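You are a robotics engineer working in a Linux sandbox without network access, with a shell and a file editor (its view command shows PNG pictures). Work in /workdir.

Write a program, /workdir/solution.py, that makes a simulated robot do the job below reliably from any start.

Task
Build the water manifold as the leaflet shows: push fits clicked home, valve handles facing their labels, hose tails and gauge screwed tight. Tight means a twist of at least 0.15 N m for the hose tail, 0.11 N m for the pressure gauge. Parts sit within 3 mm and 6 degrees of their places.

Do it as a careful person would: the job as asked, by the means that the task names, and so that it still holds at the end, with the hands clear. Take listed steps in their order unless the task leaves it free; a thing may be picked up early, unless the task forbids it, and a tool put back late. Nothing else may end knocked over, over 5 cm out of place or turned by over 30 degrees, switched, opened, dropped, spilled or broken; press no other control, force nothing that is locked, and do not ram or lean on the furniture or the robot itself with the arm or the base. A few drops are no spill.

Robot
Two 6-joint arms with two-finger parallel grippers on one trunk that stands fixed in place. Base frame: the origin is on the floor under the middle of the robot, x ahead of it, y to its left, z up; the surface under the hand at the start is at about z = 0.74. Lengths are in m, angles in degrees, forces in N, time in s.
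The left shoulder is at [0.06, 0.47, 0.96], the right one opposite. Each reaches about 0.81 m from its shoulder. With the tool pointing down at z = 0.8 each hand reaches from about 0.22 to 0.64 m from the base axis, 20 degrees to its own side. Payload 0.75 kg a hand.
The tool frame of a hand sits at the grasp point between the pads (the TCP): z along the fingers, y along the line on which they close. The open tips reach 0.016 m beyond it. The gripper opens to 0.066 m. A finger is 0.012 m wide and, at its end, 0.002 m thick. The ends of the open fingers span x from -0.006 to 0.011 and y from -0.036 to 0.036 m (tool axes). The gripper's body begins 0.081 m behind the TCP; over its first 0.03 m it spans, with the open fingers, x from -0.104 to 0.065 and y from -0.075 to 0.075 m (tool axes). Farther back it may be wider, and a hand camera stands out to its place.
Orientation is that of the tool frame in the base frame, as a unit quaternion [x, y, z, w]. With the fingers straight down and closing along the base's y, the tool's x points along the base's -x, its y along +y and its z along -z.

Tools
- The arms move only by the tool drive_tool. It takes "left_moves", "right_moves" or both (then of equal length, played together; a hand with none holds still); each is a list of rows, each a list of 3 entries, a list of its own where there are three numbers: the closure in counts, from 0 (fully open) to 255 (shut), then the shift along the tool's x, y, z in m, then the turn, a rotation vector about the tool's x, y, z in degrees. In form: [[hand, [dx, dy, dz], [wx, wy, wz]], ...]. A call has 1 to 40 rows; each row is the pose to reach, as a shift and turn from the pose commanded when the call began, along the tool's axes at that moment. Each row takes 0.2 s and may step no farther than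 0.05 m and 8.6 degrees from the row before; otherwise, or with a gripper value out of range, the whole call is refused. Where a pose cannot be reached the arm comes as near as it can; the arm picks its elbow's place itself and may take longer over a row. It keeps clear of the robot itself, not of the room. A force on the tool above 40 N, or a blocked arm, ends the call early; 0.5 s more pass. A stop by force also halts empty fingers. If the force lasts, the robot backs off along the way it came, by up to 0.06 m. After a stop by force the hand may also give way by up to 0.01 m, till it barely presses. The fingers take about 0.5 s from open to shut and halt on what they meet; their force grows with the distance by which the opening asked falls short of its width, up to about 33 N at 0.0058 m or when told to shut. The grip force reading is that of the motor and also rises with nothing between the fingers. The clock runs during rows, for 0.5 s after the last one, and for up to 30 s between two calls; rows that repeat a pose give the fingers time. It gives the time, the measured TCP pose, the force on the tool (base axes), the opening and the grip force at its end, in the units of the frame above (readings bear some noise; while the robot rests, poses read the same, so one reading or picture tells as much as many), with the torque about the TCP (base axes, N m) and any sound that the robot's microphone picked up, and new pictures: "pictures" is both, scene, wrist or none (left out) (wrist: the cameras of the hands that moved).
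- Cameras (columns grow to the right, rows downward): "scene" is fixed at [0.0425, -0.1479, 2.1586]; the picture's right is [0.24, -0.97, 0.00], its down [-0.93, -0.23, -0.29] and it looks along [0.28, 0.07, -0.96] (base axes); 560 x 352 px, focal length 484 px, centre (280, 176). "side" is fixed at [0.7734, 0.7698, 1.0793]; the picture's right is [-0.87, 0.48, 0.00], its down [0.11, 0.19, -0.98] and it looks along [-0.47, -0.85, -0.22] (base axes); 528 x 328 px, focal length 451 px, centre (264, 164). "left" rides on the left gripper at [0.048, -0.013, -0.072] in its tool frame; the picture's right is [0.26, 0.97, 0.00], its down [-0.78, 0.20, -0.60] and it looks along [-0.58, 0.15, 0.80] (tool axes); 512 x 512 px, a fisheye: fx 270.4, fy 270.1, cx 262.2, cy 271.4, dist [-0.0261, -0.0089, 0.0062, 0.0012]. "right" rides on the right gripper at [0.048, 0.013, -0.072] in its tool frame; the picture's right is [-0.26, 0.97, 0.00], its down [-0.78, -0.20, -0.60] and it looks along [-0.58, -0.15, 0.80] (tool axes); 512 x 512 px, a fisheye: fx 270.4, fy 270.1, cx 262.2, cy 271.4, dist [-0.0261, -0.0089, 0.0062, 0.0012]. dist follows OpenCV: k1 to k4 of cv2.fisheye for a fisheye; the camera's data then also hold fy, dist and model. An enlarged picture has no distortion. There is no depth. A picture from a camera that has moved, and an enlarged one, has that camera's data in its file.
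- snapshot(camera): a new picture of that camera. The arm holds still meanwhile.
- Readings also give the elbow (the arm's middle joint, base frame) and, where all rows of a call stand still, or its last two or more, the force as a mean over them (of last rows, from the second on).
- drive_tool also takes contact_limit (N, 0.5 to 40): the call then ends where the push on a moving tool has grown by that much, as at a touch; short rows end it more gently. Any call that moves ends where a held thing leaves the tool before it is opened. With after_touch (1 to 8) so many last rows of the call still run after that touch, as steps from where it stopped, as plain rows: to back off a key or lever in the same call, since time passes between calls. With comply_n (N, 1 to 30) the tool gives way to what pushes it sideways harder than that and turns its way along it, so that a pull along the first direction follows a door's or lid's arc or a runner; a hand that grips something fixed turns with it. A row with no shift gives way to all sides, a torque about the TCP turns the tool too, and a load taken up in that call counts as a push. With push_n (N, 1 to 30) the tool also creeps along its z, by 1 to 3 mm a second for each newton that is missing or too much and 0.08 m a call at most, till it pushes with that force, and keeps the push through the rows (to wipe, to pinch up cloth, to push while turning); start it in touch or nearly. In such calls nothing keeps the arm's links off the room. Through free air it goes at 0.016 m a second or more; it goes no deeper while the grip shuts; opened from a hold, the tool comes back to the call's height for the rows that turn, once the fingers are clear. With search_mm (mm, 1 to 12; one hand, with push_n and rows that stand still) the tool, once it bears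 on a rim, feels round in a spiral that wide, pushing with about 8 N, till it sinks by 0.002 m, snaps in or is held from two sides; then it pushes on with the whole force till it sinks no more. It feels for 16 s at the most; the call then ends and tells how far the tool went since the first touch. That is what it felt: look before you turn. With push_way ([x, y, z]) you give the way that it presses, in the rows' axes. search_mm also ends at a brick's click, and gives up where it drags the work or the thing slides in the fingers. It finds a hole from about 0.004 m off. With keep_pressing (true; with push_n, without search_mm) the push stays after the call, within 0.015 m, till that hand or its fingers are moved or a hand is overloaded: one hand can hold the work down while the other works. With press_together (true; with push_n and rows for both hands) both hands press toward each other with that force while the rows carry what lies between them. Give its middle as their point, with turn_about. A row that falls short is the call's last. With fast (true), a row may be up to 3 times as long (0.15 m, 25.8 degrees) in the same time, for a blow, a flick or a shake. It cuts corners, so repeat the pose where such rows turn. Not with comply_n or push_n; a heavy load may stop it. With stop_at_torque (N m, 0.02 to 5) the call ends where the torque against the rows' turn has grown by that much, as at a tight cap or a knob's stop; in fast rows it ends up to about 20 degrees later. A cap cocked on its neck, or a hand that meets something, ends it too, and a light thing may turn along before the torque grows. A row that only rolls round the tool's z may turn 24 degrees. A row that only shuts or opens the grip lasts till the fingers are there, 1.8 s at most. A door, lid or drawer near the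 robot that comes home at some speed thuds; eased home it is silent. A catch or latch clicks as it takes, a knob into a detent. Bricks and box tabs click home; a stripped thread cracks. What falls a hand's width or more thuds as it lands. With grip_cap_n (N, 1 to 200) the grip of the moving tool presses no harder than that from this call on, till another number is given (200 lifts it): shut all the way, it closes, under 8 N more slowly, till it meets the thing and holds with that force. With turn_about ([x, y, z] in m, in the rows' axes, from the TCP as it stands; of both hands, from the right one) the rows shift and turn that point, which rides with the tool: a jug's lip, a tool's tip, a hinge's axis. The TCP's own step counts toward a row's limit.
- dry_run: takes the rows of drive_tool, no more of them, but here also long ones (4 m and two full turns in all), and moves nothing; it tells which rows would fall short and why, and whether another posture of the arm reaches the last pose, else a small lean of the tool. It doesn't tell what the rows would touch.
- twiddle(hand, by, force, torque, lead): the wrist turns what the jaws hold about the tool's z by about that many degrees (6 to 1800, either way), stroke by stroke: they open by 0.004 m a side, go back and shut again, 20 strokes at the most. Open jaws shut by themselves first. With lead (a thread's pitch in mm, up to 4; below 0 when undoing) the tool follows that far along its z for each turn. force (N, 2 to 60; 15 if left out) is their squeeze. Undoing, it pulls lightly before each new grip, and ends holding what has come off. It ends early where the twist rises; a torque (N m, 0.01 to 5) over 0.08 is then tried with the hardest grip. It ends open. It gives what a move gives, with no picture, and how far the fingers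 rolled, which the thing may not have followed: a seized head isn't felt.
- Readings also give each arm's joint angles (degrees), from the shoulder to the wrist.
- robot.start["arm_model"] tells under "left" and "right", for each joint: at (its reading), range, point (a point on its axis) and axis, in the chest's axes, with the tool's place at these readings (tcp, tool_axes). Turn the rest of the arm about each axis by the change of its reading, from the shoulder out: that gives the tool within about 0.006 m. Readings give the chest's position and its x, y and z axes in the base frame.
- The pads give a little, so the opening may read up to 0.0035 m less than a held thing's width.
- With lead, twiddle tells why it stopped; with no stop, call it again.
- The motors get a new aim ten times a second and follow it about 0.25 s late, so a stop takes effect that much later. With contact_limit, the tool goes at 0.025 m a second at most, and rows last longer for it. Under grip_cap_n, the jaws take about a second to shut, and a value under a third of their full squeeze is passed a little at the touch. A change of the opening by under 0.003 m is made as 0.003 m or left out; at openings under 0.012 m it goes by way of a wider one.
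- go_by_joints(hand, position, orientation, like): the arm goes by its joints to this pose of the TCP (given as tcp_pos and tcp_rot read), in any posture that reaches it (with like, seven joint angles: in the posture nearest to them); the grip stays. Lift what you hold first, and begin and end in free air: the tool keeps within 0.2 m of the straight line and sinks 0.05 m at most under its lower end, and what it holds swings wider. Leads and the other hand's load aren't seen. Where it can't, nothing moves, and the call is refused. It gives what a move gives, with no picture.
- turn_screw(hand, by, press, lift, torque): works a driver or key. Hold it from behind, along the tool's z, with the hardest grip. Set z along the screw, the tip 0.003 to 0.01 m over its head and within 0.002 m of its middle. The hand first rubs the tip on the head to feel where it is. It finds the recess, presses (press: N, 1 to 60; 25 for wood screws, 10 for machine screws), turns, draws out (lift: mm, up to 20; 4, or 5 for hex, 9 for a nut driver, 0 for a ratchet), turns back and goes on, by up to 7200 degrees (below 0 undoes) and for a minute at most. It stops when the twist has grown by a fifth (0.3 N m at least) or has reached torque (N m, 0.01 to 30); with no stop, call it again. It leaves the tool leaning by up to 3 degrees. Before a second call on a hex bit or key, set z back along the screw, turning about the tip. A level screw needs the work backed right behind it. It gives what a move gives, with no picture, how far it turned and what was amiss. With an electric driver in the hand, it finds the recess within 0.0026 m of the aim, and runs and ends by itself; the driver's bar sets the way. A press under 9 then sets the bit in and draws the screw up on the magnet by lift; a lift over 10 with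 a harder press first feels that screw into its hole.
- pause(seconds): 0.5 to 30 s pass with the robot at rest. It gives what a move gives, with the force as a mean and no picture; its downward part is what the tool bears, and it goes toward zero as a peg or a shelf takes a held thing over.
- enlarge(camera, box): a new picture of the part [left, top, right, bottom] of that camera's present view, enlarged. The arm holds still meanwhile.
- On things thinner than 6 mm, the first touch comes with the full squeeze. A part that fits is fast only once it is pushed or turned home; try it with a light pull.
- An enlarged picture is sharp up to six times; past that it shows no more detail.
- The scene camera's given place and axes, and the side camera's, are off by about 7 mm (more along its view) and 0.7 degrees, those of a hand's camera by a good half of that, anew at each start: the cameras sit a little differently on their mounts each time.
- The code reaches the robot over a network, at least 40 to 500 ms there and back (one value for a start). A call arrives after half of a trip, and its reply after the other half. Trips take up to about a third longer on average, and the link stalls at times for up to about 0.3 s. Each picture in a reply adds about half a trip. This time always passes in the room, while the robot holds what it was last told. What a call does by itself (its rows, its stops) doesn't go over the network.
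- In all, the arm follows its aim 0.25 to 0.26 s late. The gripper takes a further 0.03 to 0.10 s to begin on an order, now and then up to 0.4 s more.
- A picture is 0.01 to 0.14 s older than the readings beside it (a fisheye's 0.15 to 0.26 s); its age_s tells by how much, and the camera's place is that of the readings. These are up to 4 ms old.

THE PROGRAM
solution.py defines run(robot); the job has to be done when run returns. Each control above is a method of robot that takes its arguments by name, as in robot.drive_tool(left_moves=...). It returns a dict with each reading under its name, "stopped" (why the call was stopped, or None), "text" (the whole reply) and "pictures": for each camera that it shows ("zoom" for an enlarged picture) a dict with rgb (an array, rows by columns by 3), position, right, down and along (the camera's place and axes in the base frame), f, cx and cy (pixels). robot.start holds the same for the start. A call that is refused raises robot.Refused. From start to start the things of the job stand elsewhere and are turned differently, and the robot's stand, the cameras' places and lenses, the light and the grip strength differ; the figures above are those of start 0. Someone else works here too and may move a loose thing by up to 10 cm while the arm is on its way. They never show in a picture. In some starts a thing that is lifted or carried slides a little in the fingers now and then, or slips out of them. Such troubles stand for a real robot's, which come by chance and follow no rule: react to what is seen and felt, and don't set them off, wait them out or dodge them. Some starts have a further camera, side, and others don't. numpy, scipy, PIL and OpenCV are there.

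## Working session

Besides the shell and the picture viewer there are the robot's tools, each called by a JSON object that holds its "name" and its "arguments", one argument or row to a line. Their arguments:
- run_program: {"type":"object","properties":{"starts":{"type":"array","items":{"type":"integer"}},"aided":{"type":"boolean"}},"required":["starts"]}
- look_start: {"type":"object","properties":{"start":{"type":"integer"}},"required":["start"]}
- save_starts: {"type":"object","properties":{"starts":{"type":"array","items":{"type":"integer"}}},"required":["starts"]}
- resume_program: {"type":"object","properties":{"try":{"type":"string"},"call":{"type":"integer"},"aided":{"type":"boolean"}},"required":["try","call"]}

Start 0 reads:
t: 0.0
left_tcp_pos: [0.3879, 0.1526, 0.9747]
left_tcp_rot: [0.002, 1.0, 0.005, -0.006]
left_ft_force: [-0.9, -0.4, 0.1]
left_ft_torque: [-0.01, -0.02, 0.01]
left_opening: 0.066
left_finger_force: 0.1
left_joint angles: [44.0, 20.9, 0.0, 77.6, 0.1, 82.5, 43.8]
left_elbow: [0.1769, 0.357, 1.219]
right_tcp_pos: [0.3752, -0.1813, 1.0082]
right_tcp_rot: [-0.002, 1.0, -0.005, -0.005]
right_ft_force: [0.3, -0.4, 0.6]
right_ft_torque: [-0.02, -0.01, -0.01]
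right_opening: 0.066
right_finger_force: 0.0
right_joint angles: [42.5, 14.3, 0.0, 81.0, 0.0, 85.6, 42.2]
right_elbow: [0.1571, -0.3809, 1.236]
chest position: [0.0, -0.0001, 0.9599]
chest axes: [[1.0, 0.0, 0.0], [0.0, 1.0, 0.0], [0.0, 0.0, 1.0]]
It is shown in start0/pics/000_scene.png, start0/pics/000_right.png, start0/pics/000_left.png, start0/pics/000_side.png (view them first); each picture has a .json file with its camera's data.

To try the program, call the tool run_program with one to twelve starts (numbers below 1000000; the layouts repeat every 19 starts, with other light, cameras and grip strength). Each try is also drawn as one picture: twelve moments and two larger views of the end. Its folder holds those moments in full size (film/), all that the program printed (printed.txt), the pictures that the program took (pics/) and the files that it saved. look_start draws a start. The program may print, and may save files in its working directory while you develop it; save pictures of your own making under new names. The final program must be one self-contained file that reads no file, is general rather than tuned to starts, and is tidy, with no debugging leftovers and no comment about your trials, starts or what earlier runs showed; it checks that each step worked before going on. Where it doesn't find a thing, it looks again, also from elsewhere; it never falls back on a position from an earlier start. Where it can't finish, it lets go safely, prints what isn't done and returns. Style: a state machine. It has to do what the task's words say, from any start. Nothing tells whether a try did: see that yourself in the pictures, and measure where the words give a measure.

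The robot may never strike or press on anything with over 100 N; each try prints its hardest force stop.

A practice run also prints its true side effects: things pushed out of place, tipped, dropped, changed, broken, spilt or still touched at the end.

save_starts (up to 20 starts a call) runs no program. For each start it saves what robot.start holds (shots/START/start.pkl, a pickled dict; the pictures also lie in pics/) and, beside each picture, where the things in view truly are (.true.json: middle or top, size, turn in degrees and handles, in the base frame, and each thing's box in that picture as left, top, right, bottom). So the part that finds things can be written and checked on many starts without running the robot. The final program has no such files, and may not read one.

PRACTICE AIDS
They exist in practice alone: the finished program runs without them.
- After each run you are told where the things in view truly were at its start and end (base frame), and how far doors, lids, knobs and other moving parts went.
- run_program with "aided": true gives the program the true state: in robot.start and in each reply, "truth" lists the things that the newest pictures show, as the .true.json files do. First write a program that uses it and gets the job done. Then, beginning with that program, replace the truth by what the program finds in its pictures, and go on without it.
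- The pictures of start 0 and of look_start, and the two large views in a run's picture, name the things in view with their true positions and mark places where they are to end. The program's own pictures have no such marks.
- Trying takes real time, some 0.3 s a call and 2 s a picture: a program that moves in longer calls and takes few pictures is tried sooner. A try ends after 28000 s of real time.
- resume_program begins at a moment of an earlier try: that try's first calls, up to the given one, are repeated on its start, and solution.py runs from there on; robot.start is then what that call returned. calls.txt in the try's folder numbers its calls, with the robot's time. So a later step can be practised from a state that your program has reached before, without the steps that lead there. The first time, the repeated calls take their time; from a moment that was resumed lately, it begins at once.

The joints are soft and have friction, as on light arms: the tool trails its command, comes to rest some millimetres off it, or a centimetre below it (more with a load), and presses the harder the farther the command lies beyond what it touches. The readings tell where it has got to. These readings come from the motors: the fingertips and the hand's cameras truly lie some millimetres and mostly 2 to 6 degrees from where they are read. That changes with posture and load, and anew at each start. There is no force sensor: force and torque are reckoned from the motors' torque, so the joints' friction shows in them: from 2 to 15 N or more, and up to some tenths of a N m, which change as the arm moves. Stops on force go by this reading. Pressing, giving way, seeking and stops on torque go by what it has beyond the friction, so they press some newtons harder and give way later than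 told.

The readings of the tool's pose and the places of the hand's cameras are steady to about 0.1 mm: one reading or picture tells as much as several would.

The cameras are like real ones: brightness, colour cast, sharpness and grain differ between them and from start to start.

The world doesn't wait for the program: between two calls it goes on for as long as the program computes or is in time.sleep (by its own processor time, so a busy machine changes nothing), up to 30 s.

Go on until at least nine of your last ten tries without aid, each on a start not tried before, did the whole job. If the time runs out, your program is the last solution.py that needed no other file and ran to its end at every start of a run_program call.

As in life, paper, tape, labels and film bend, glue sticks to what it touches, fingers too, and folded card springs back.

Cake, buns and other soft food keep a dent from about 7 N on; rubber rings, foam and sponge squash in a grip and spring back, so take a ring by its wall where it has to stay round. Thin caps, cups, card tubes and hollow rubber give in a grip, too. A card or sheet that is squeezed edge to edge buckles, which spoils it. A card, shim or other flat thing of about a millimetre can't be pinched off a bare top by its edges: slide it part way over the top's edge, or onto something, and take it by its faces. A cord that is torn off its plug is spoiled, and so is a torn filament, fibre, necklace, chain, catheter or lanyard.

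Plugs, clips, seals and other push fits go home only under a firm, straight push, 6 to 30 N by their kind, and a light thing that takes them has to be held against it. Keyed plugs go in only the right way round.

```bash
cd /workdir; ls -laR . | head -50; cat start0/pics/*.json; nproc; free -g; python3 --version
```

```text
.:
total 16
drwxr-xr-x  4 agent agent 4096 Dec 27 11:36 .
drwxr-xr-x 22 root  root  4096 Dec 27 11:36 ..
drwxr-xr-x  2 agent agent 4096 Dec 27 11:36 pics
drwxr-xr-x  3 agent agent 4096 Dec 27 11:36 start0

./pics:
total 8
drwxr-xr-x 2 agent agent 4096 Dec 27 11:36 .
drwxr-xr-x 4 agent agent 4096 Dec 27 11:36 ..

./start0:
total 12
drwxr-xr-x 3 agent agent 4096 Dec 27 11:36 .
drwxr-xr-x 4 agent agent 4096 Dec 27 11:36 ..
drwxr-xr-x 2 agent agent 4096 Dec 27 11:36 pics

./start0/pics:
total 1372
drwxr-xr-x 2 agent agent   4096 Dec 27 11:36 .
drwxr-xr-x 3 agent agent   4096 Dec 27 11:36 ..
-rw-r--r-- 1 agent agent    274 Jan  1  1970 000_left.json
-rw-r--r-- 1 agent agent 381877 Jan  1  1970 000_left.png
-rw-r--r-- 1 agent agent    275 Jan  1  1970 000_right.json
-rw-r--r-- 1 agent agent 368049 Jan  1  1970 000_right.png
-rw-r--r-- 1 agent agent    198 Jan  1  1970 000_scene.json
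-rw-r--r-- 1 agent agent 333599 Jan  1  1970 000_scene.png
-rw-r--r-- 1 agent agent    196 Jan  1  1970 000_side.json
-rw-r--r-- 1 agent agent 289102 Jan  1  1970 000_side.png
{"position": [0.3392, 0.139, 1.0467], "right": [-0.2519, 0.9677, 0.0152], "down": [0.7842, 0.1948, 0.5892], "along": [0.5671, 0.1603, -0.8079], "f": 270.4, "cx": 262.2, "cy": 271.4, "fy": 270.1, "dist": [-0.0261, -0.0089, 0.0062, 0.0012], "model": "fisheye", "age_s": 0.185}{"position": [0.3274, -0.1677, 1.0807], "right": [0.252, 0.9676, -0.0119], "down": [0.7835, -0.1968, 0.5893], "along": [0.5679, -0.1578, -0.8078], "f": 270.4, "cx": 262.2, "cy": 271.4, "fy": 270.1, "dist": [-0.0261, -0.0089, 0.0062, 0.0012], "model": "fisheye", "age_s": 0.2}{"position": [0.0425, -0.1479, 2.1586], "right": [0.2446, -0.9696, 0.0], "down": [-0.9268, -0.2338, -0.2939], "along": [0.285, 0.0719, -0.9558], "f": 483.6, "cx": 280.0, "cy": 176.0, "age_s": 0.029}{"position": [0.7734, 0.7698, 1.0793], "right": [-0.8748, 0.4845, 0.0], "down": [0.1075, 0.194, -0.9751], "along": [-0.4725, -0.853, -0.2218], "f": 450.6, "cx": 264.0, "cy": 164.0, "age_s": 0.022}2
               total        used        free      shared  buff/cache   available
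Mem:               3           0           3           0           0           3
Swap:              0           0           0
Python 3.13.15
```

View /workdir/start0/pics/000_scene.png

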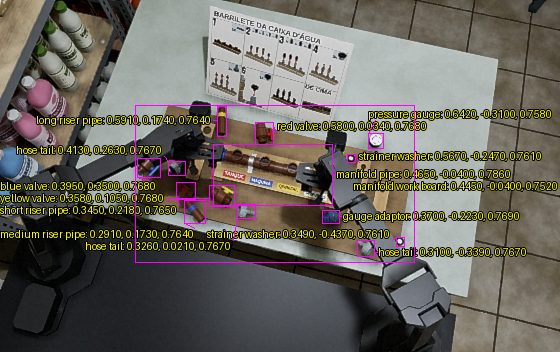

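View /workdir/start0/pics/000_right.png

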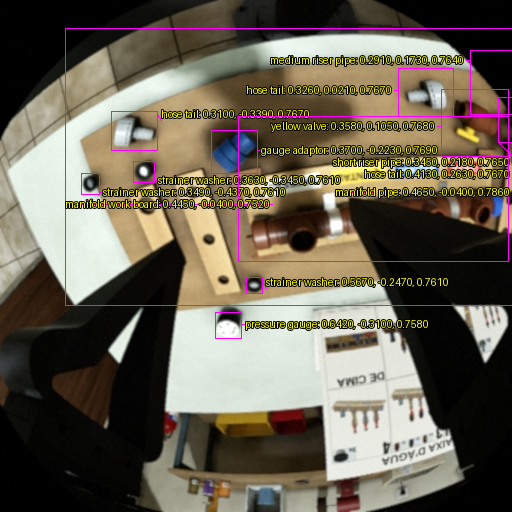

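View /workdir/start0/pics/000_left.png

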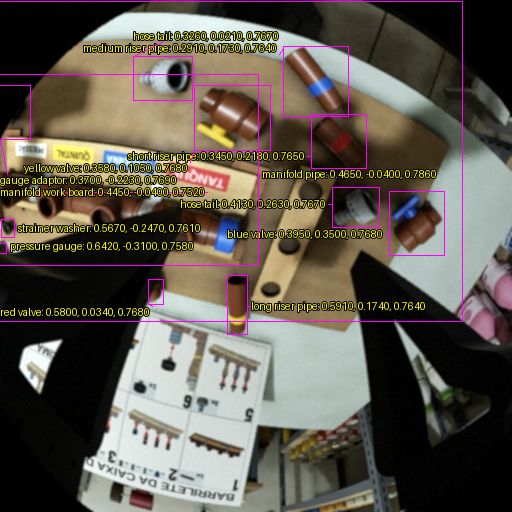

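View /workdir/start0/pics/000_side.png

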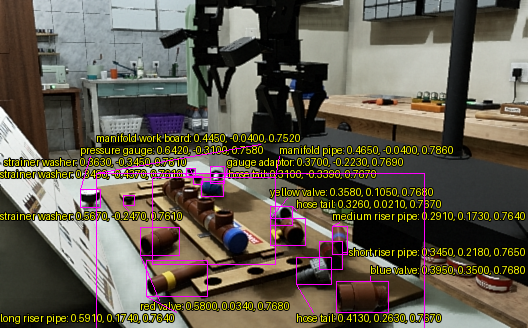

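{"name": "save_starts", "arguments": {
  "starts": [0,1,2,3,4,5,6,7,8,9,10,11,12,13,14,15,16,17,18]
}}

```text
shots/0: start.pkl, pics/000_scene.true.json, pics/000_right.true.json, pics/000_left.true.json, pics/000_side.true.json
shots/1: start.pkl, pics/000_scene.true.json, pics/000_right.true.json, pics/000_left.true.json, pics/000_side.true.json
shots/2: start.pkl, pics/000_scene.true.json, pics/000_right.true.json, pics/000_left.true.json, pics/000_side.true.json
shots/3: start.pkl, pics/000_scene.true.json, pics/000_right.true.json, pics/000_left.true.json, pics/000_side.true.json
shots/4: start.pkl, pics/000_scene.true.json, pics/000_right.true.json, pics/000_left.true.json, pics/000_side.true.json
shots/5: start.pkl, pics/000_scene.true.json, pics/000_right.true.json, pics/000_left.true.json, pics/000_side.true.json
shots/6: start.pkl, pics/000_scene.true.json, pics/000_right.true.json, pics/000_left.true.json, pics/000_side.true.json
shots/7: start.pkl, pics/000_scene.true.json, pics/000_right.true.json, pics/000_left.true.json, pics/000_side.true.json
shots/8: start.pkl, pics/000_scene.true.json, pics/000_right.true.json, pics/000_left.true.json, pics/000_side.true.json
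shots/9: start.pkl, pics/000_scene.true.json, pics/000_right.true.json, pics/000_left.true.json, pics/000_side.true.json
shots/10: start.pkl, pics/000_scene.true.json, pics/000_right.true.json, pics/000_left.true.json, pics/000_side.true.json
shots/11: start.pkl, pics/000_scene.true.json, pics/000_right.true.json, pics/000_left.true.json, pics/000_side.true.json
shots/12: start.pkl, pics/000_scene.true.json, pics/000_right.true.json, pics/000_left.true.json, pics/000_side.true.json
shots/13: start.pkl, pics/000_scene.true.json, pics/000_right.true.json, pics/000_left.true.json, pics/000_side.true.json
shots/14: start.pkl, pics/000_scene.true.json, pics/000_right.true.json, pics/000_left.true.json, pics/000_side.true.json
shots/15: start.pkl, pics/000_scene.true.json, pics/000_right.true.json, pics/000_left.true.json, pics/000_side.true.json
shots/16: start.pkl, pics/000_scene.true.json, pics/000_right.true.json, pics/000_left.true.json, pics/000_side.true.json
shots/17: start.pkl, pics/000_scene.true.json, pics/000_right.true.json, pics/000_left.true.json, pics/000_side.true.json
shots/18: start.pkl, pics/000_scene.true.json, pics/000_right.true.json, pics/000_left.true.json, pics/000_side.true.json
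```

```bash
cd /workdir; ls -R shots/0; cat shots/0/pics/000_scene.true.json; echo; python3 -c "
import pickle
d=pickle.load(open('shots/0/start.pkl','rb'))
for k,v in d.items():
    if k=='pictures':
        for c,p in v.items(): print(c,{a:(b if a!='rgb' else b.shape) for a,b in p.items()})
    else: print(k,repr(v))
"; pip list 2>/dev/null
```

```text
shots/0:
pics
start.pkl

shots/0/pics:
000_left.json
000_left.png
000_left.true.json
000_right.json
000_right.png
000_right.true.json
000_scene.json
000_scene.png
000_scene.true.json
000_side.json
000_side.png
000_side.true.json
{"time_s": 0.0, "things": [{"name": "strainer washer", "centre": [0.349, -0.437, 0.761], "size": [0.024, 0.024, 0.018], "yaw": 147.0, "tilt": 0, "foot_top_z": [0.752, 0.77], "box": [396, 237, 404, 246]}, {"name": "strainer washer", "centre": [0.567, -0.247, 0.761], "size": [0.024, 0.024, 0.018], "yaw": 163.0, "tilt": 0, "foot_top_z": [0.752, 0.77], "box": [347, 154, 355, 162]}, {"name": "strainer washer", "centre": [0.363, -0.345, 0.761], "size": [0.024, 0.024, 0.018], "yaw": -136.0, "tilt": 0, "foot_top_z": [0.752, 0.77]}, {"name": "short riser pipe", "centre": [0.345, 0.218, 0.765], "size": [0.025, 0.025, 0.055], "yaw": -24.0, "tilt": 90, "foot_top_z": [0.748, 0.781], "box": [176, 182, 195, 199]}, {"name": "red valve", "centre": [0.58, 0.034, 0.768], "size": [0.039, 0.055, 0.063], "yaw": -67.0, "tilt": 90, "foot_top_z": [0.74, 0.797], "box": [255, 122, 273, 144]}, {"name": "hose tail", "centre": [0.413, 0.263, 0.767], "size": [0.036, 0.036, 0.047], "yaw": 23.0, "tilt": 111, "foot_top_z": [0.737, 0.798], "box": [168, 161, 185, 175]}, {"name": "medium riser pipe", "centre": [0.291, 0.173, 0.764], "size": [0.025, 0.025, 0.072], "yaw": -38.0, "tilt": 89, "foot_top_z": [0.749, 0.78], "box": [184,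 200, 205, 223]}, {"name": "blue valve", "centre": [0.395, 0.35, 0.768], "size": [0.039, 0.055, 0.063], "yaw": -115.0, "tilt": 90, "foot_top_z": [0.74, 0.797], "box": [137, 158, 160, 177]}, {"name": "hose tail", "centre": [0.326, 0.021, 0.767], "size": [0.036, 0.036, 0.047], "yaw": -51.0, "tilt": 111, "foot_top_z": [0.739, 0.796], "box": [237, 204, 255, 218]}, {"name": "long riser pipe", "centre": [0.591, 0.174, 0.764], "size": [0.025, 0.025, 0.09], "yaw": -74.0, "tilt": 90, "foot_top_z": [0.749, 0.78], "box": [217, 106, 226, 136]}, {"name": "yellow valve", "centre": [0.358, 0.105, 0.768], "size": [0.039, 0.055, 0.063], "yaw": -17.0, "tilt": 90, "foot_top_z": [0.74, 0.797], "box": [209, 185, 234, 206]}, {"name": "hose tail", "centre": [0.31, -0.339, 0.767], "size": [0.036, 0.036, 0.047], "yaw": 97.0, "tilt": 111, "foot_top_z": [0.738, 0.796], "box": [357, 240, 374, 256]}, {"name": "gauge adaptor", "centre": [0.37, -0.223, 0.769], "size": [0.034, 0.034, 0.044], "yaw": 29.0, "tilt": 90, "foot_top_z": [0.746, 0.792], "box": [322, 210, 339, 223]}, {"name": "pressure gauge", "centre": [0.642, -0.31, 0.758], "size": [0.042, 0.042, 0.036], "yaw": 144.0, "tilt": 0, "foot_top_z": [0.74, 0.776], "box": [368, 133, 383, 148]}, {"name": "manifold pipe", "centre": [0.465, -0.04, 0.786], "size": [0.38, 0.11, 0.068], "yaw": -90.0, "tilt": 0, "foot_top_z": [0.752, 0.82], "box": [213, 144, 332, 205]}, {"name": "manifold work board", "centre": [0.445, -0.04, 0.752], "size": [0.8, 0.33, 0.024], "yaw": -90.0, "tilt": 0, "foot_top_z": [0.74, 0.764], "box": [135, 105, 414, 262]}]}
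stopped None
text 't: 0.0\nleft_tcp_pos: [0.3879, 0.1526, 0.9747]\nleft_tcp_rot: [0.002, 1.0, 0.005, -0.006]\nleft_ft_force: [-0.9, -0.4, 0.1]\nleft_ft_torque: [-0.01, -0.02, 0.01]\nleft_opening: 0.066\nleft_finger_force: 0.1\nleft_joint angles: [44.0, 20.9, 0.0, 77.6, 0.1, 82.5, 43.8]\nleft_elbow: [0.1769, 0.357, 1.219]\nright_tcp_pos: [0.3752, -0.1813, 1.0082]\nright_tcp_rot: [-0.002, 1.0, -0.005, -0.005]\nright_ft_force: [0.3, -0.4, 0.6]\nright_ft_torque: [-0.02, -0.01, -0.01]\nright_opening: 0.066\nright_finger_force: 0.0\nright_joint angles: [42.5, 14.3, 0.0, 81.0, 0.0, 85.6, 42.2]\nright_elbow: [0.1571, -0.3809, 1.236]\nchest position: [0.0, -0.0001, 0.9599]\nchest axes: [[1.0, 0.0, 0.0], [0.0, 1.0, 0.0], [0.0, 0.0, 1.0]]'
t 0.0
left_tcp_pos [0.3879, 0.1526, 0.9747]
left_tcp_rot [0.002, 1.0, 0.005, -0.006]
left_ft_force [-0.9, -0.4, 0.1]
left_ft_torque [-0.01, -0.02, 0.01]
left_opening 0.066
left_finger_force 0.1
left_joint angles [44.0, 20.9, 0.0, 77.6, 0.1, 82.5, 43.8]
left_elbow [0.1769, 0.357, 1.219]
right_tcp_pos [0.3752, -0.1813, 1.0082]
right_tcp_rot [-0.002, 1.0, -0.005, -0.005]
right_ft_force [0.3, -0.4, 0.6]
right_ft_torque [-0.02, -0.01, -0.01]
right_opening 0.066
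right_finger_force 0.0
right_joint angles [42.5, 14.3, 0.0, 81.0, 0.0, 85.6, 42.2]
right_elbow [0.1571, -0.3809, 1.236]
chest position [0.0, -0.0001, 0.9599]
chest axes [[1.0, 0.0, 0.0], [0.0, 1.0, 0.0], [0.0, 0.0, 1.0]]
scene {'position': array([ 0.0425, -0.1479,  2.1586]), 'right': array([ 0.2446, -0.9696,  0.    ]), 'down': array([-0.9268, -0.2338, -0.2939]), 'along': array([ 0.285 ,  0.0719, -0.9558]), 'f': 483.6, 'cx': 280.0, 'cy': 176.0, 'age_s': 0.029, 'rgb': (352, 560, 3)}
right {'position': array([ 0.3274, -0.1677,  1.0807]), 'right': array([ 0.252 ,  0.9676, -0.0119]), 'down': array([ 0.7835, -0.1968,  0.5893]), 'along': array([ 0.5679, -0.1578, -0.8078]), 'f': 270.4, 'cx': 262.2, 'cy': 271.4, 'fy': 270.1, 'dist': array([-0.0261, -0.0089,  0.0062,  0.0012]), 'model': 'fisheye', 'age_s': 0.2, 'rgb': (512, 512, 3)}
left {'position': array([0.3392, 0.139 , 1.0467]), 'right': array([-0.2519,  0.9677,  0.0152]), 'down': array([0.7842, 0.1948, 0.5892]), 'along': array([ 0.5671,  0.1603, -0.8079]), 'f': 270.4, 'cx': 262.2, 'cy': 271.4, 'fy': 270.1, 'dist': array([-0.0261, -0.0089,  0.0062,  0.0012]), 'model': 'fisheye', 'age_s': 0.185, 'rgb': (512, 512, 3)}
side {'position': array([0.7734, 0.7698, 1.0793]), 'right': array([-0.8748,  0.4845,  0.    ]), 'down': array([ 0.1075,  0.194 , -0.9751]), 'along': array([-0.4725, -0.853 , -0.2218]), 'f': 450.6, 'cx': 264.0, 'cy': 164.0, 'age_s': 0.022, 'rgb': (328, 528, 3)}
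arm_model {'left': {'at': [44.05, 20.93, 0.0, 77.58, 0.07, 82.47, 43.77], 'range': [[-175.0, 175.0], [-104.0, 70.0], [0.0, 0.0], [2.0, 178.0], [-175.0, 175.0], [-105.0, 126.0], [-175.0, 175.0]], 'point': [[0.06, 0.47, -0.048], [0.06, 0.47, 0.0], [0.06, 0.47, 0.0], [0.177, 0.3568, 0.2589], [0.3192, 0.2193, 0.2294], [0.3903, 0.1506, 0.2146], [0.3889, 0.1517, 0.1099]], 'axis': [[0.0, 0.0, -1.0], [0.6952, 0.7188, 0.0], [0.0, 0.0, 0.0], [0.6952, 0.7188, 0.0], [-0.7109, 0.6876, 0.1478], [0.6951, 0.7189, -0.0012], [0.013, -0.0109, 0.9999]], 'slides': [False, False, False, False, False, False, False], 'tcp': [0.3877, 0.1527, 0.0149], 'tool_axes': [[-0.9999, 0.0038, 0.0123], [0.0039, 0.9999, 0.0108], [-0.0122, 0.0109, -0.9999]]}, 'right': {'at': [42.49, 14.32, 0.0, 81.03, 0.01, 85.56, 42.2], 'range': [[-175.0, 175.0], [-104.0, 70.0], [0.0, 0.0], [2.0, 178.0], [-175.0, 175.0], [-105.0, 126.0], [-175.0, 175.0]], 'point': [[0.06, -0.47, -0.048], [0.06, -0.47, 0.0], [0.06, -0.47, 0.0], [0.1573, -0.3809, 0.2759], [0.3041, -0.2464, 0.2573], [0.3775, -0.1791, 0.2479], [0.3763, -0.1802, 0.1432]], 'axis': [[0.0, 0.0, 1.0], [-0.6755, 0.7374, 0.0], [0.0, 0.0, 0.0], [-0.6755, 0.7374, 0.0], [0.7342, 0.6725, -0.0934], [-0.6755, 0.7374, 0.0002], [-0.0119, -0.0106, -0.9999]], 'slides': [False, False, False, False, False, False, False], 'tcp': [0.3752, -0.1813, 0.0482], 'tool_axes': [[-0.9999, -0.0043, 0.0112], [-0.0044, 0.9999, -0.0106], [-0.0111, -0.0106, -0.9999]]}}
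```

```bash
cd /workdir; python3 -c "
import numpy, scipy, cv2, PIL; print(numpy.__version__, scipy.__version__, cv2.__version__, PIL.__version__)
"; python3 -c "import sklearn" ; python3 -c "import torch"; python3 -c "import matplotlib"; python3 -c "import numba"; which gcc g++ cc clang; python3 -c "
import pkgutil; print([m.name for m in pkgutil.iter_modules() if 'site-packages' in str(m.module_finder)])"
python3 -c "
import pickle, numpy as np, cv2
ims=[]
for s in range(19):
    d=pickle.load(open(f'shots/{s}/start.pkl','rb'))
    im=d['pictures']['scene']['rgb'].copy()
    cv2.putText(im,str(s),(5,25),0,0.8,(255,255,0),2)
    ims.append(im)
    print(s,list(d['pictures']),d['pictures']['scene']['position'],d['pictures']['scene']['f'],d['left_tcp_pos'],d['right_tcp_pos'],d['chest position'], im.shape)
ims.append(ims[0]*0)
for k in range(0,20,6):
    sub=ims[k:k+6]
    while len(sub)<6: sub.append(ims[0]*0)
    m=np.vstack([np.hstack(sub[i:i+2]) for i in (0,2,4)])
    cv2.imwrite(f'pics/m{k}.png',m[...,::-1])
"
```

```text
2.3.5 1.16.1 4.12.0 12.3.0
['OpenGL', 'PIL', 'absl', 'etils', 'fsspec', 'glfw', 'importlib_resources', 'mujoco', 'numpy', 'scipy', 'typing_extensions', 'zipp']
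0 ['scene', 'right', 'left', 'side'] [ 0.0425 -0.1479  2.1586] 483.6 [0.3879, 0.1526, 0.9747] [0.3752, -0.1813, 1.0082] [0.0, -0.0001, 0.9599] (352, 560, 3)
1 ['scene', 'right', 'left', 'side'] [0.2563 0.1712 1.8313] 375.4 [0.3634, 0.2057, 1.05] [0.3414, -0.0838, 0.9745] [0.0001, 0.0001, 0.96] (352, 560, 3)
2 ['scene', 'right', 'left', 'side'] [0.693  0.0033 1.7937] 440.1 [0.3303, 0.1243, 0.999] [0.3231, -0.1417, 1.0371] [-0.0002, -0.0001, 0.9598] (352, 560, 3)
3 ['scene', 'right', 'left', 'side'] [0.0357 0.3196 2.1026] 483.6 [0.3428, 0.3188, 1.0453] [0.3514, -0.0233, 0.9738] [-0.0, -0.0, 0.96] (352, 560, 3)
4 ['scene', 'right', 'left', 'side'] [ 0.2104 -0.134   1.8275] 437.2 [0.4053, 0.2755, 1.0431] [0.3436, -0.0771, 0.9987] [-0.0001, -0.0001, 0.9603] (352, 560, 3)
5 ['scene', 'right', 'left', 'side'] [ 0.0024 -0.1221  2.1325] 483.6 [0.2898, 0.2036, 1.1042] [0.3388, -0.0943, 0.9964] [-0.0002, -0.0, 0.9601] (352, 560, 3)
6 ['scene', 'right', 'left', 'side'] [0.7409 0.222  1.8244] 396.0 [0.3909, 0.3868, 1.0376] [0.3525, -0.008, 0.9741] [0.0002, 0.0001, 0.9601] (352, 560, 3)
7 ['scene', 'right', 'left', 'side'] [ 0.1646 -0.3576  2.1006] 483.6 [0.3382, 0.2449, 1.057] [0.3406, -0.0876, 0.9751] [0.0, -0.0002, 0.9602] (352, 560, 3)
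8 ['scene', 'right', 'left', 'side'] [0.2327 0.0322 1.7988] 483.6 [0.2656, 0.1139, 1.0723] [0.3813, -0.1682, 0.9754] [-0.0002, -0.0, 0.96] (352, 560, 3)
9 ['scene', 'right', 'left', 'side'] [-0.0954  0.1253  2.2207] 483.6 [0.4443, 0.3343, 1.0254] [0.336, -0.1052, 1.0234] [0.0001, 0.0, 0.9599] (352, 560, 3)
10 ['scene', 'right', 'left', 'side'] [ 0.6573 -0.0808  1.8334] 342.9 [0.3293, 0.2571, 1.0809] [0.3446, -0.0723, 1.0082] [0.0, -0.0001, 0.96] (352, 560, 3)
11 ['scene', 'right', 'left', 'side'] [0.5681 0.0547 1.844 ] 472.8 [0.3202, 0.1482, 1.0229] [0.3317, -0.1201, 1.0435] [0.0002, 0.0001, 0.96] (352, 560, 3)
12 ['scene', 'right', 'left', 'side'] [-0.0416  0.0973  2.1127] 483.6 [0.3699, 0.1937, 1.0007] [0.3915, -0.1417, 0.9752] [-0.0002, -0.0001, 0.9601] (352, 560, 3)
13 ['scene', 'right', 'left', 'side'] [0.7396 0.1025 1.7857] 395.2 [0.3225, 0.1451, 1.061] [0.3324, -0.1172, 1.0287] [-0.0001, 0.0001, 0.9598] (352, 560, 3)
14 ['scene', 'right', 'left', 'side'] [ 0.4468 -0.101   1.8988] 299.5 [0.3862, 0.2549, 1.0581] [0.3438, -0.0779, 1.0284] [-0.0001, -0.0001, 0.96] (352, 560, 3)
15 ['scene', 'right', 'left', 'side'] [0.7331 0.1404 1.787 ] 386.4 [0.3119, 0.1647, 1.04] [0.3399, -0.0922, 0.975] [0.0, -0.0001, 0.96] (352, 560, 3)
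16 ['scene', 'right', 'left', 'side'] [ 0.0686 -0.0628  1.8096] 416.4 [0.3513, 0.2262, 1.0521] [0.3489, -0.0466, 0.9743] [0.0, -0.0001, 0.96] (352, 560, 3)
17 ['scene', 'right', 'left', 'side'] [0.4945 0.0129 1.7838] 348.2 [0.2711, 0.1004, 1.0743] [0.3234, -0.1405, 1.0213] [-0.0001, 0.0001, 0.96] (352, 560, 3)
18 ['scene', 'right', 'left', 'side'] [ 0.5579 -0.0671  2.1652] 483.6 [0.3703, 0.1924, 1.018] [0.3395, -0.0939, 0.9749] [-0.0, -0.0002, 0.96] (352, 560, 3)Traceback (most recent call last):
  File "<string>", line 1, in <module>
    import sklearn
ModuleNotFoundError: No module named 'sklearn'
Traceback (most recent call last):
  File "<string>", line 1, in <module>
    import torch
ModuleNotFoundError: No module named 'torch'
Traceback (most recent call last):
  File "<string>", line 1, in <module>
    import matplotlib
ModuleNotFoundError: No module named 'matplotlib'
Traceback (most recent call last):
  File "<string>", line 1, in <module>
    import numba
ModuleNotFoundError: No module named 'numba'
which: no gcc in (/usr/local/sbin:/usr/local/bin:/usr/sbin:/usr/bin:/sbin:/bin)
which: no g++ in (/usr/local/sbin:/usr/local/bin:/usr/sbin:/usr/bin:/sbin:/bin)
which: no cc in (/usr/local/sbin:/usr/local/bin:/usr/sbin:/usr/bin:/sbin:/bin)
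which: no clang in (/usr/local/sbin:/usr/local/bin:/usr/sbin:/usr/bin:/sbin:/bin)
```

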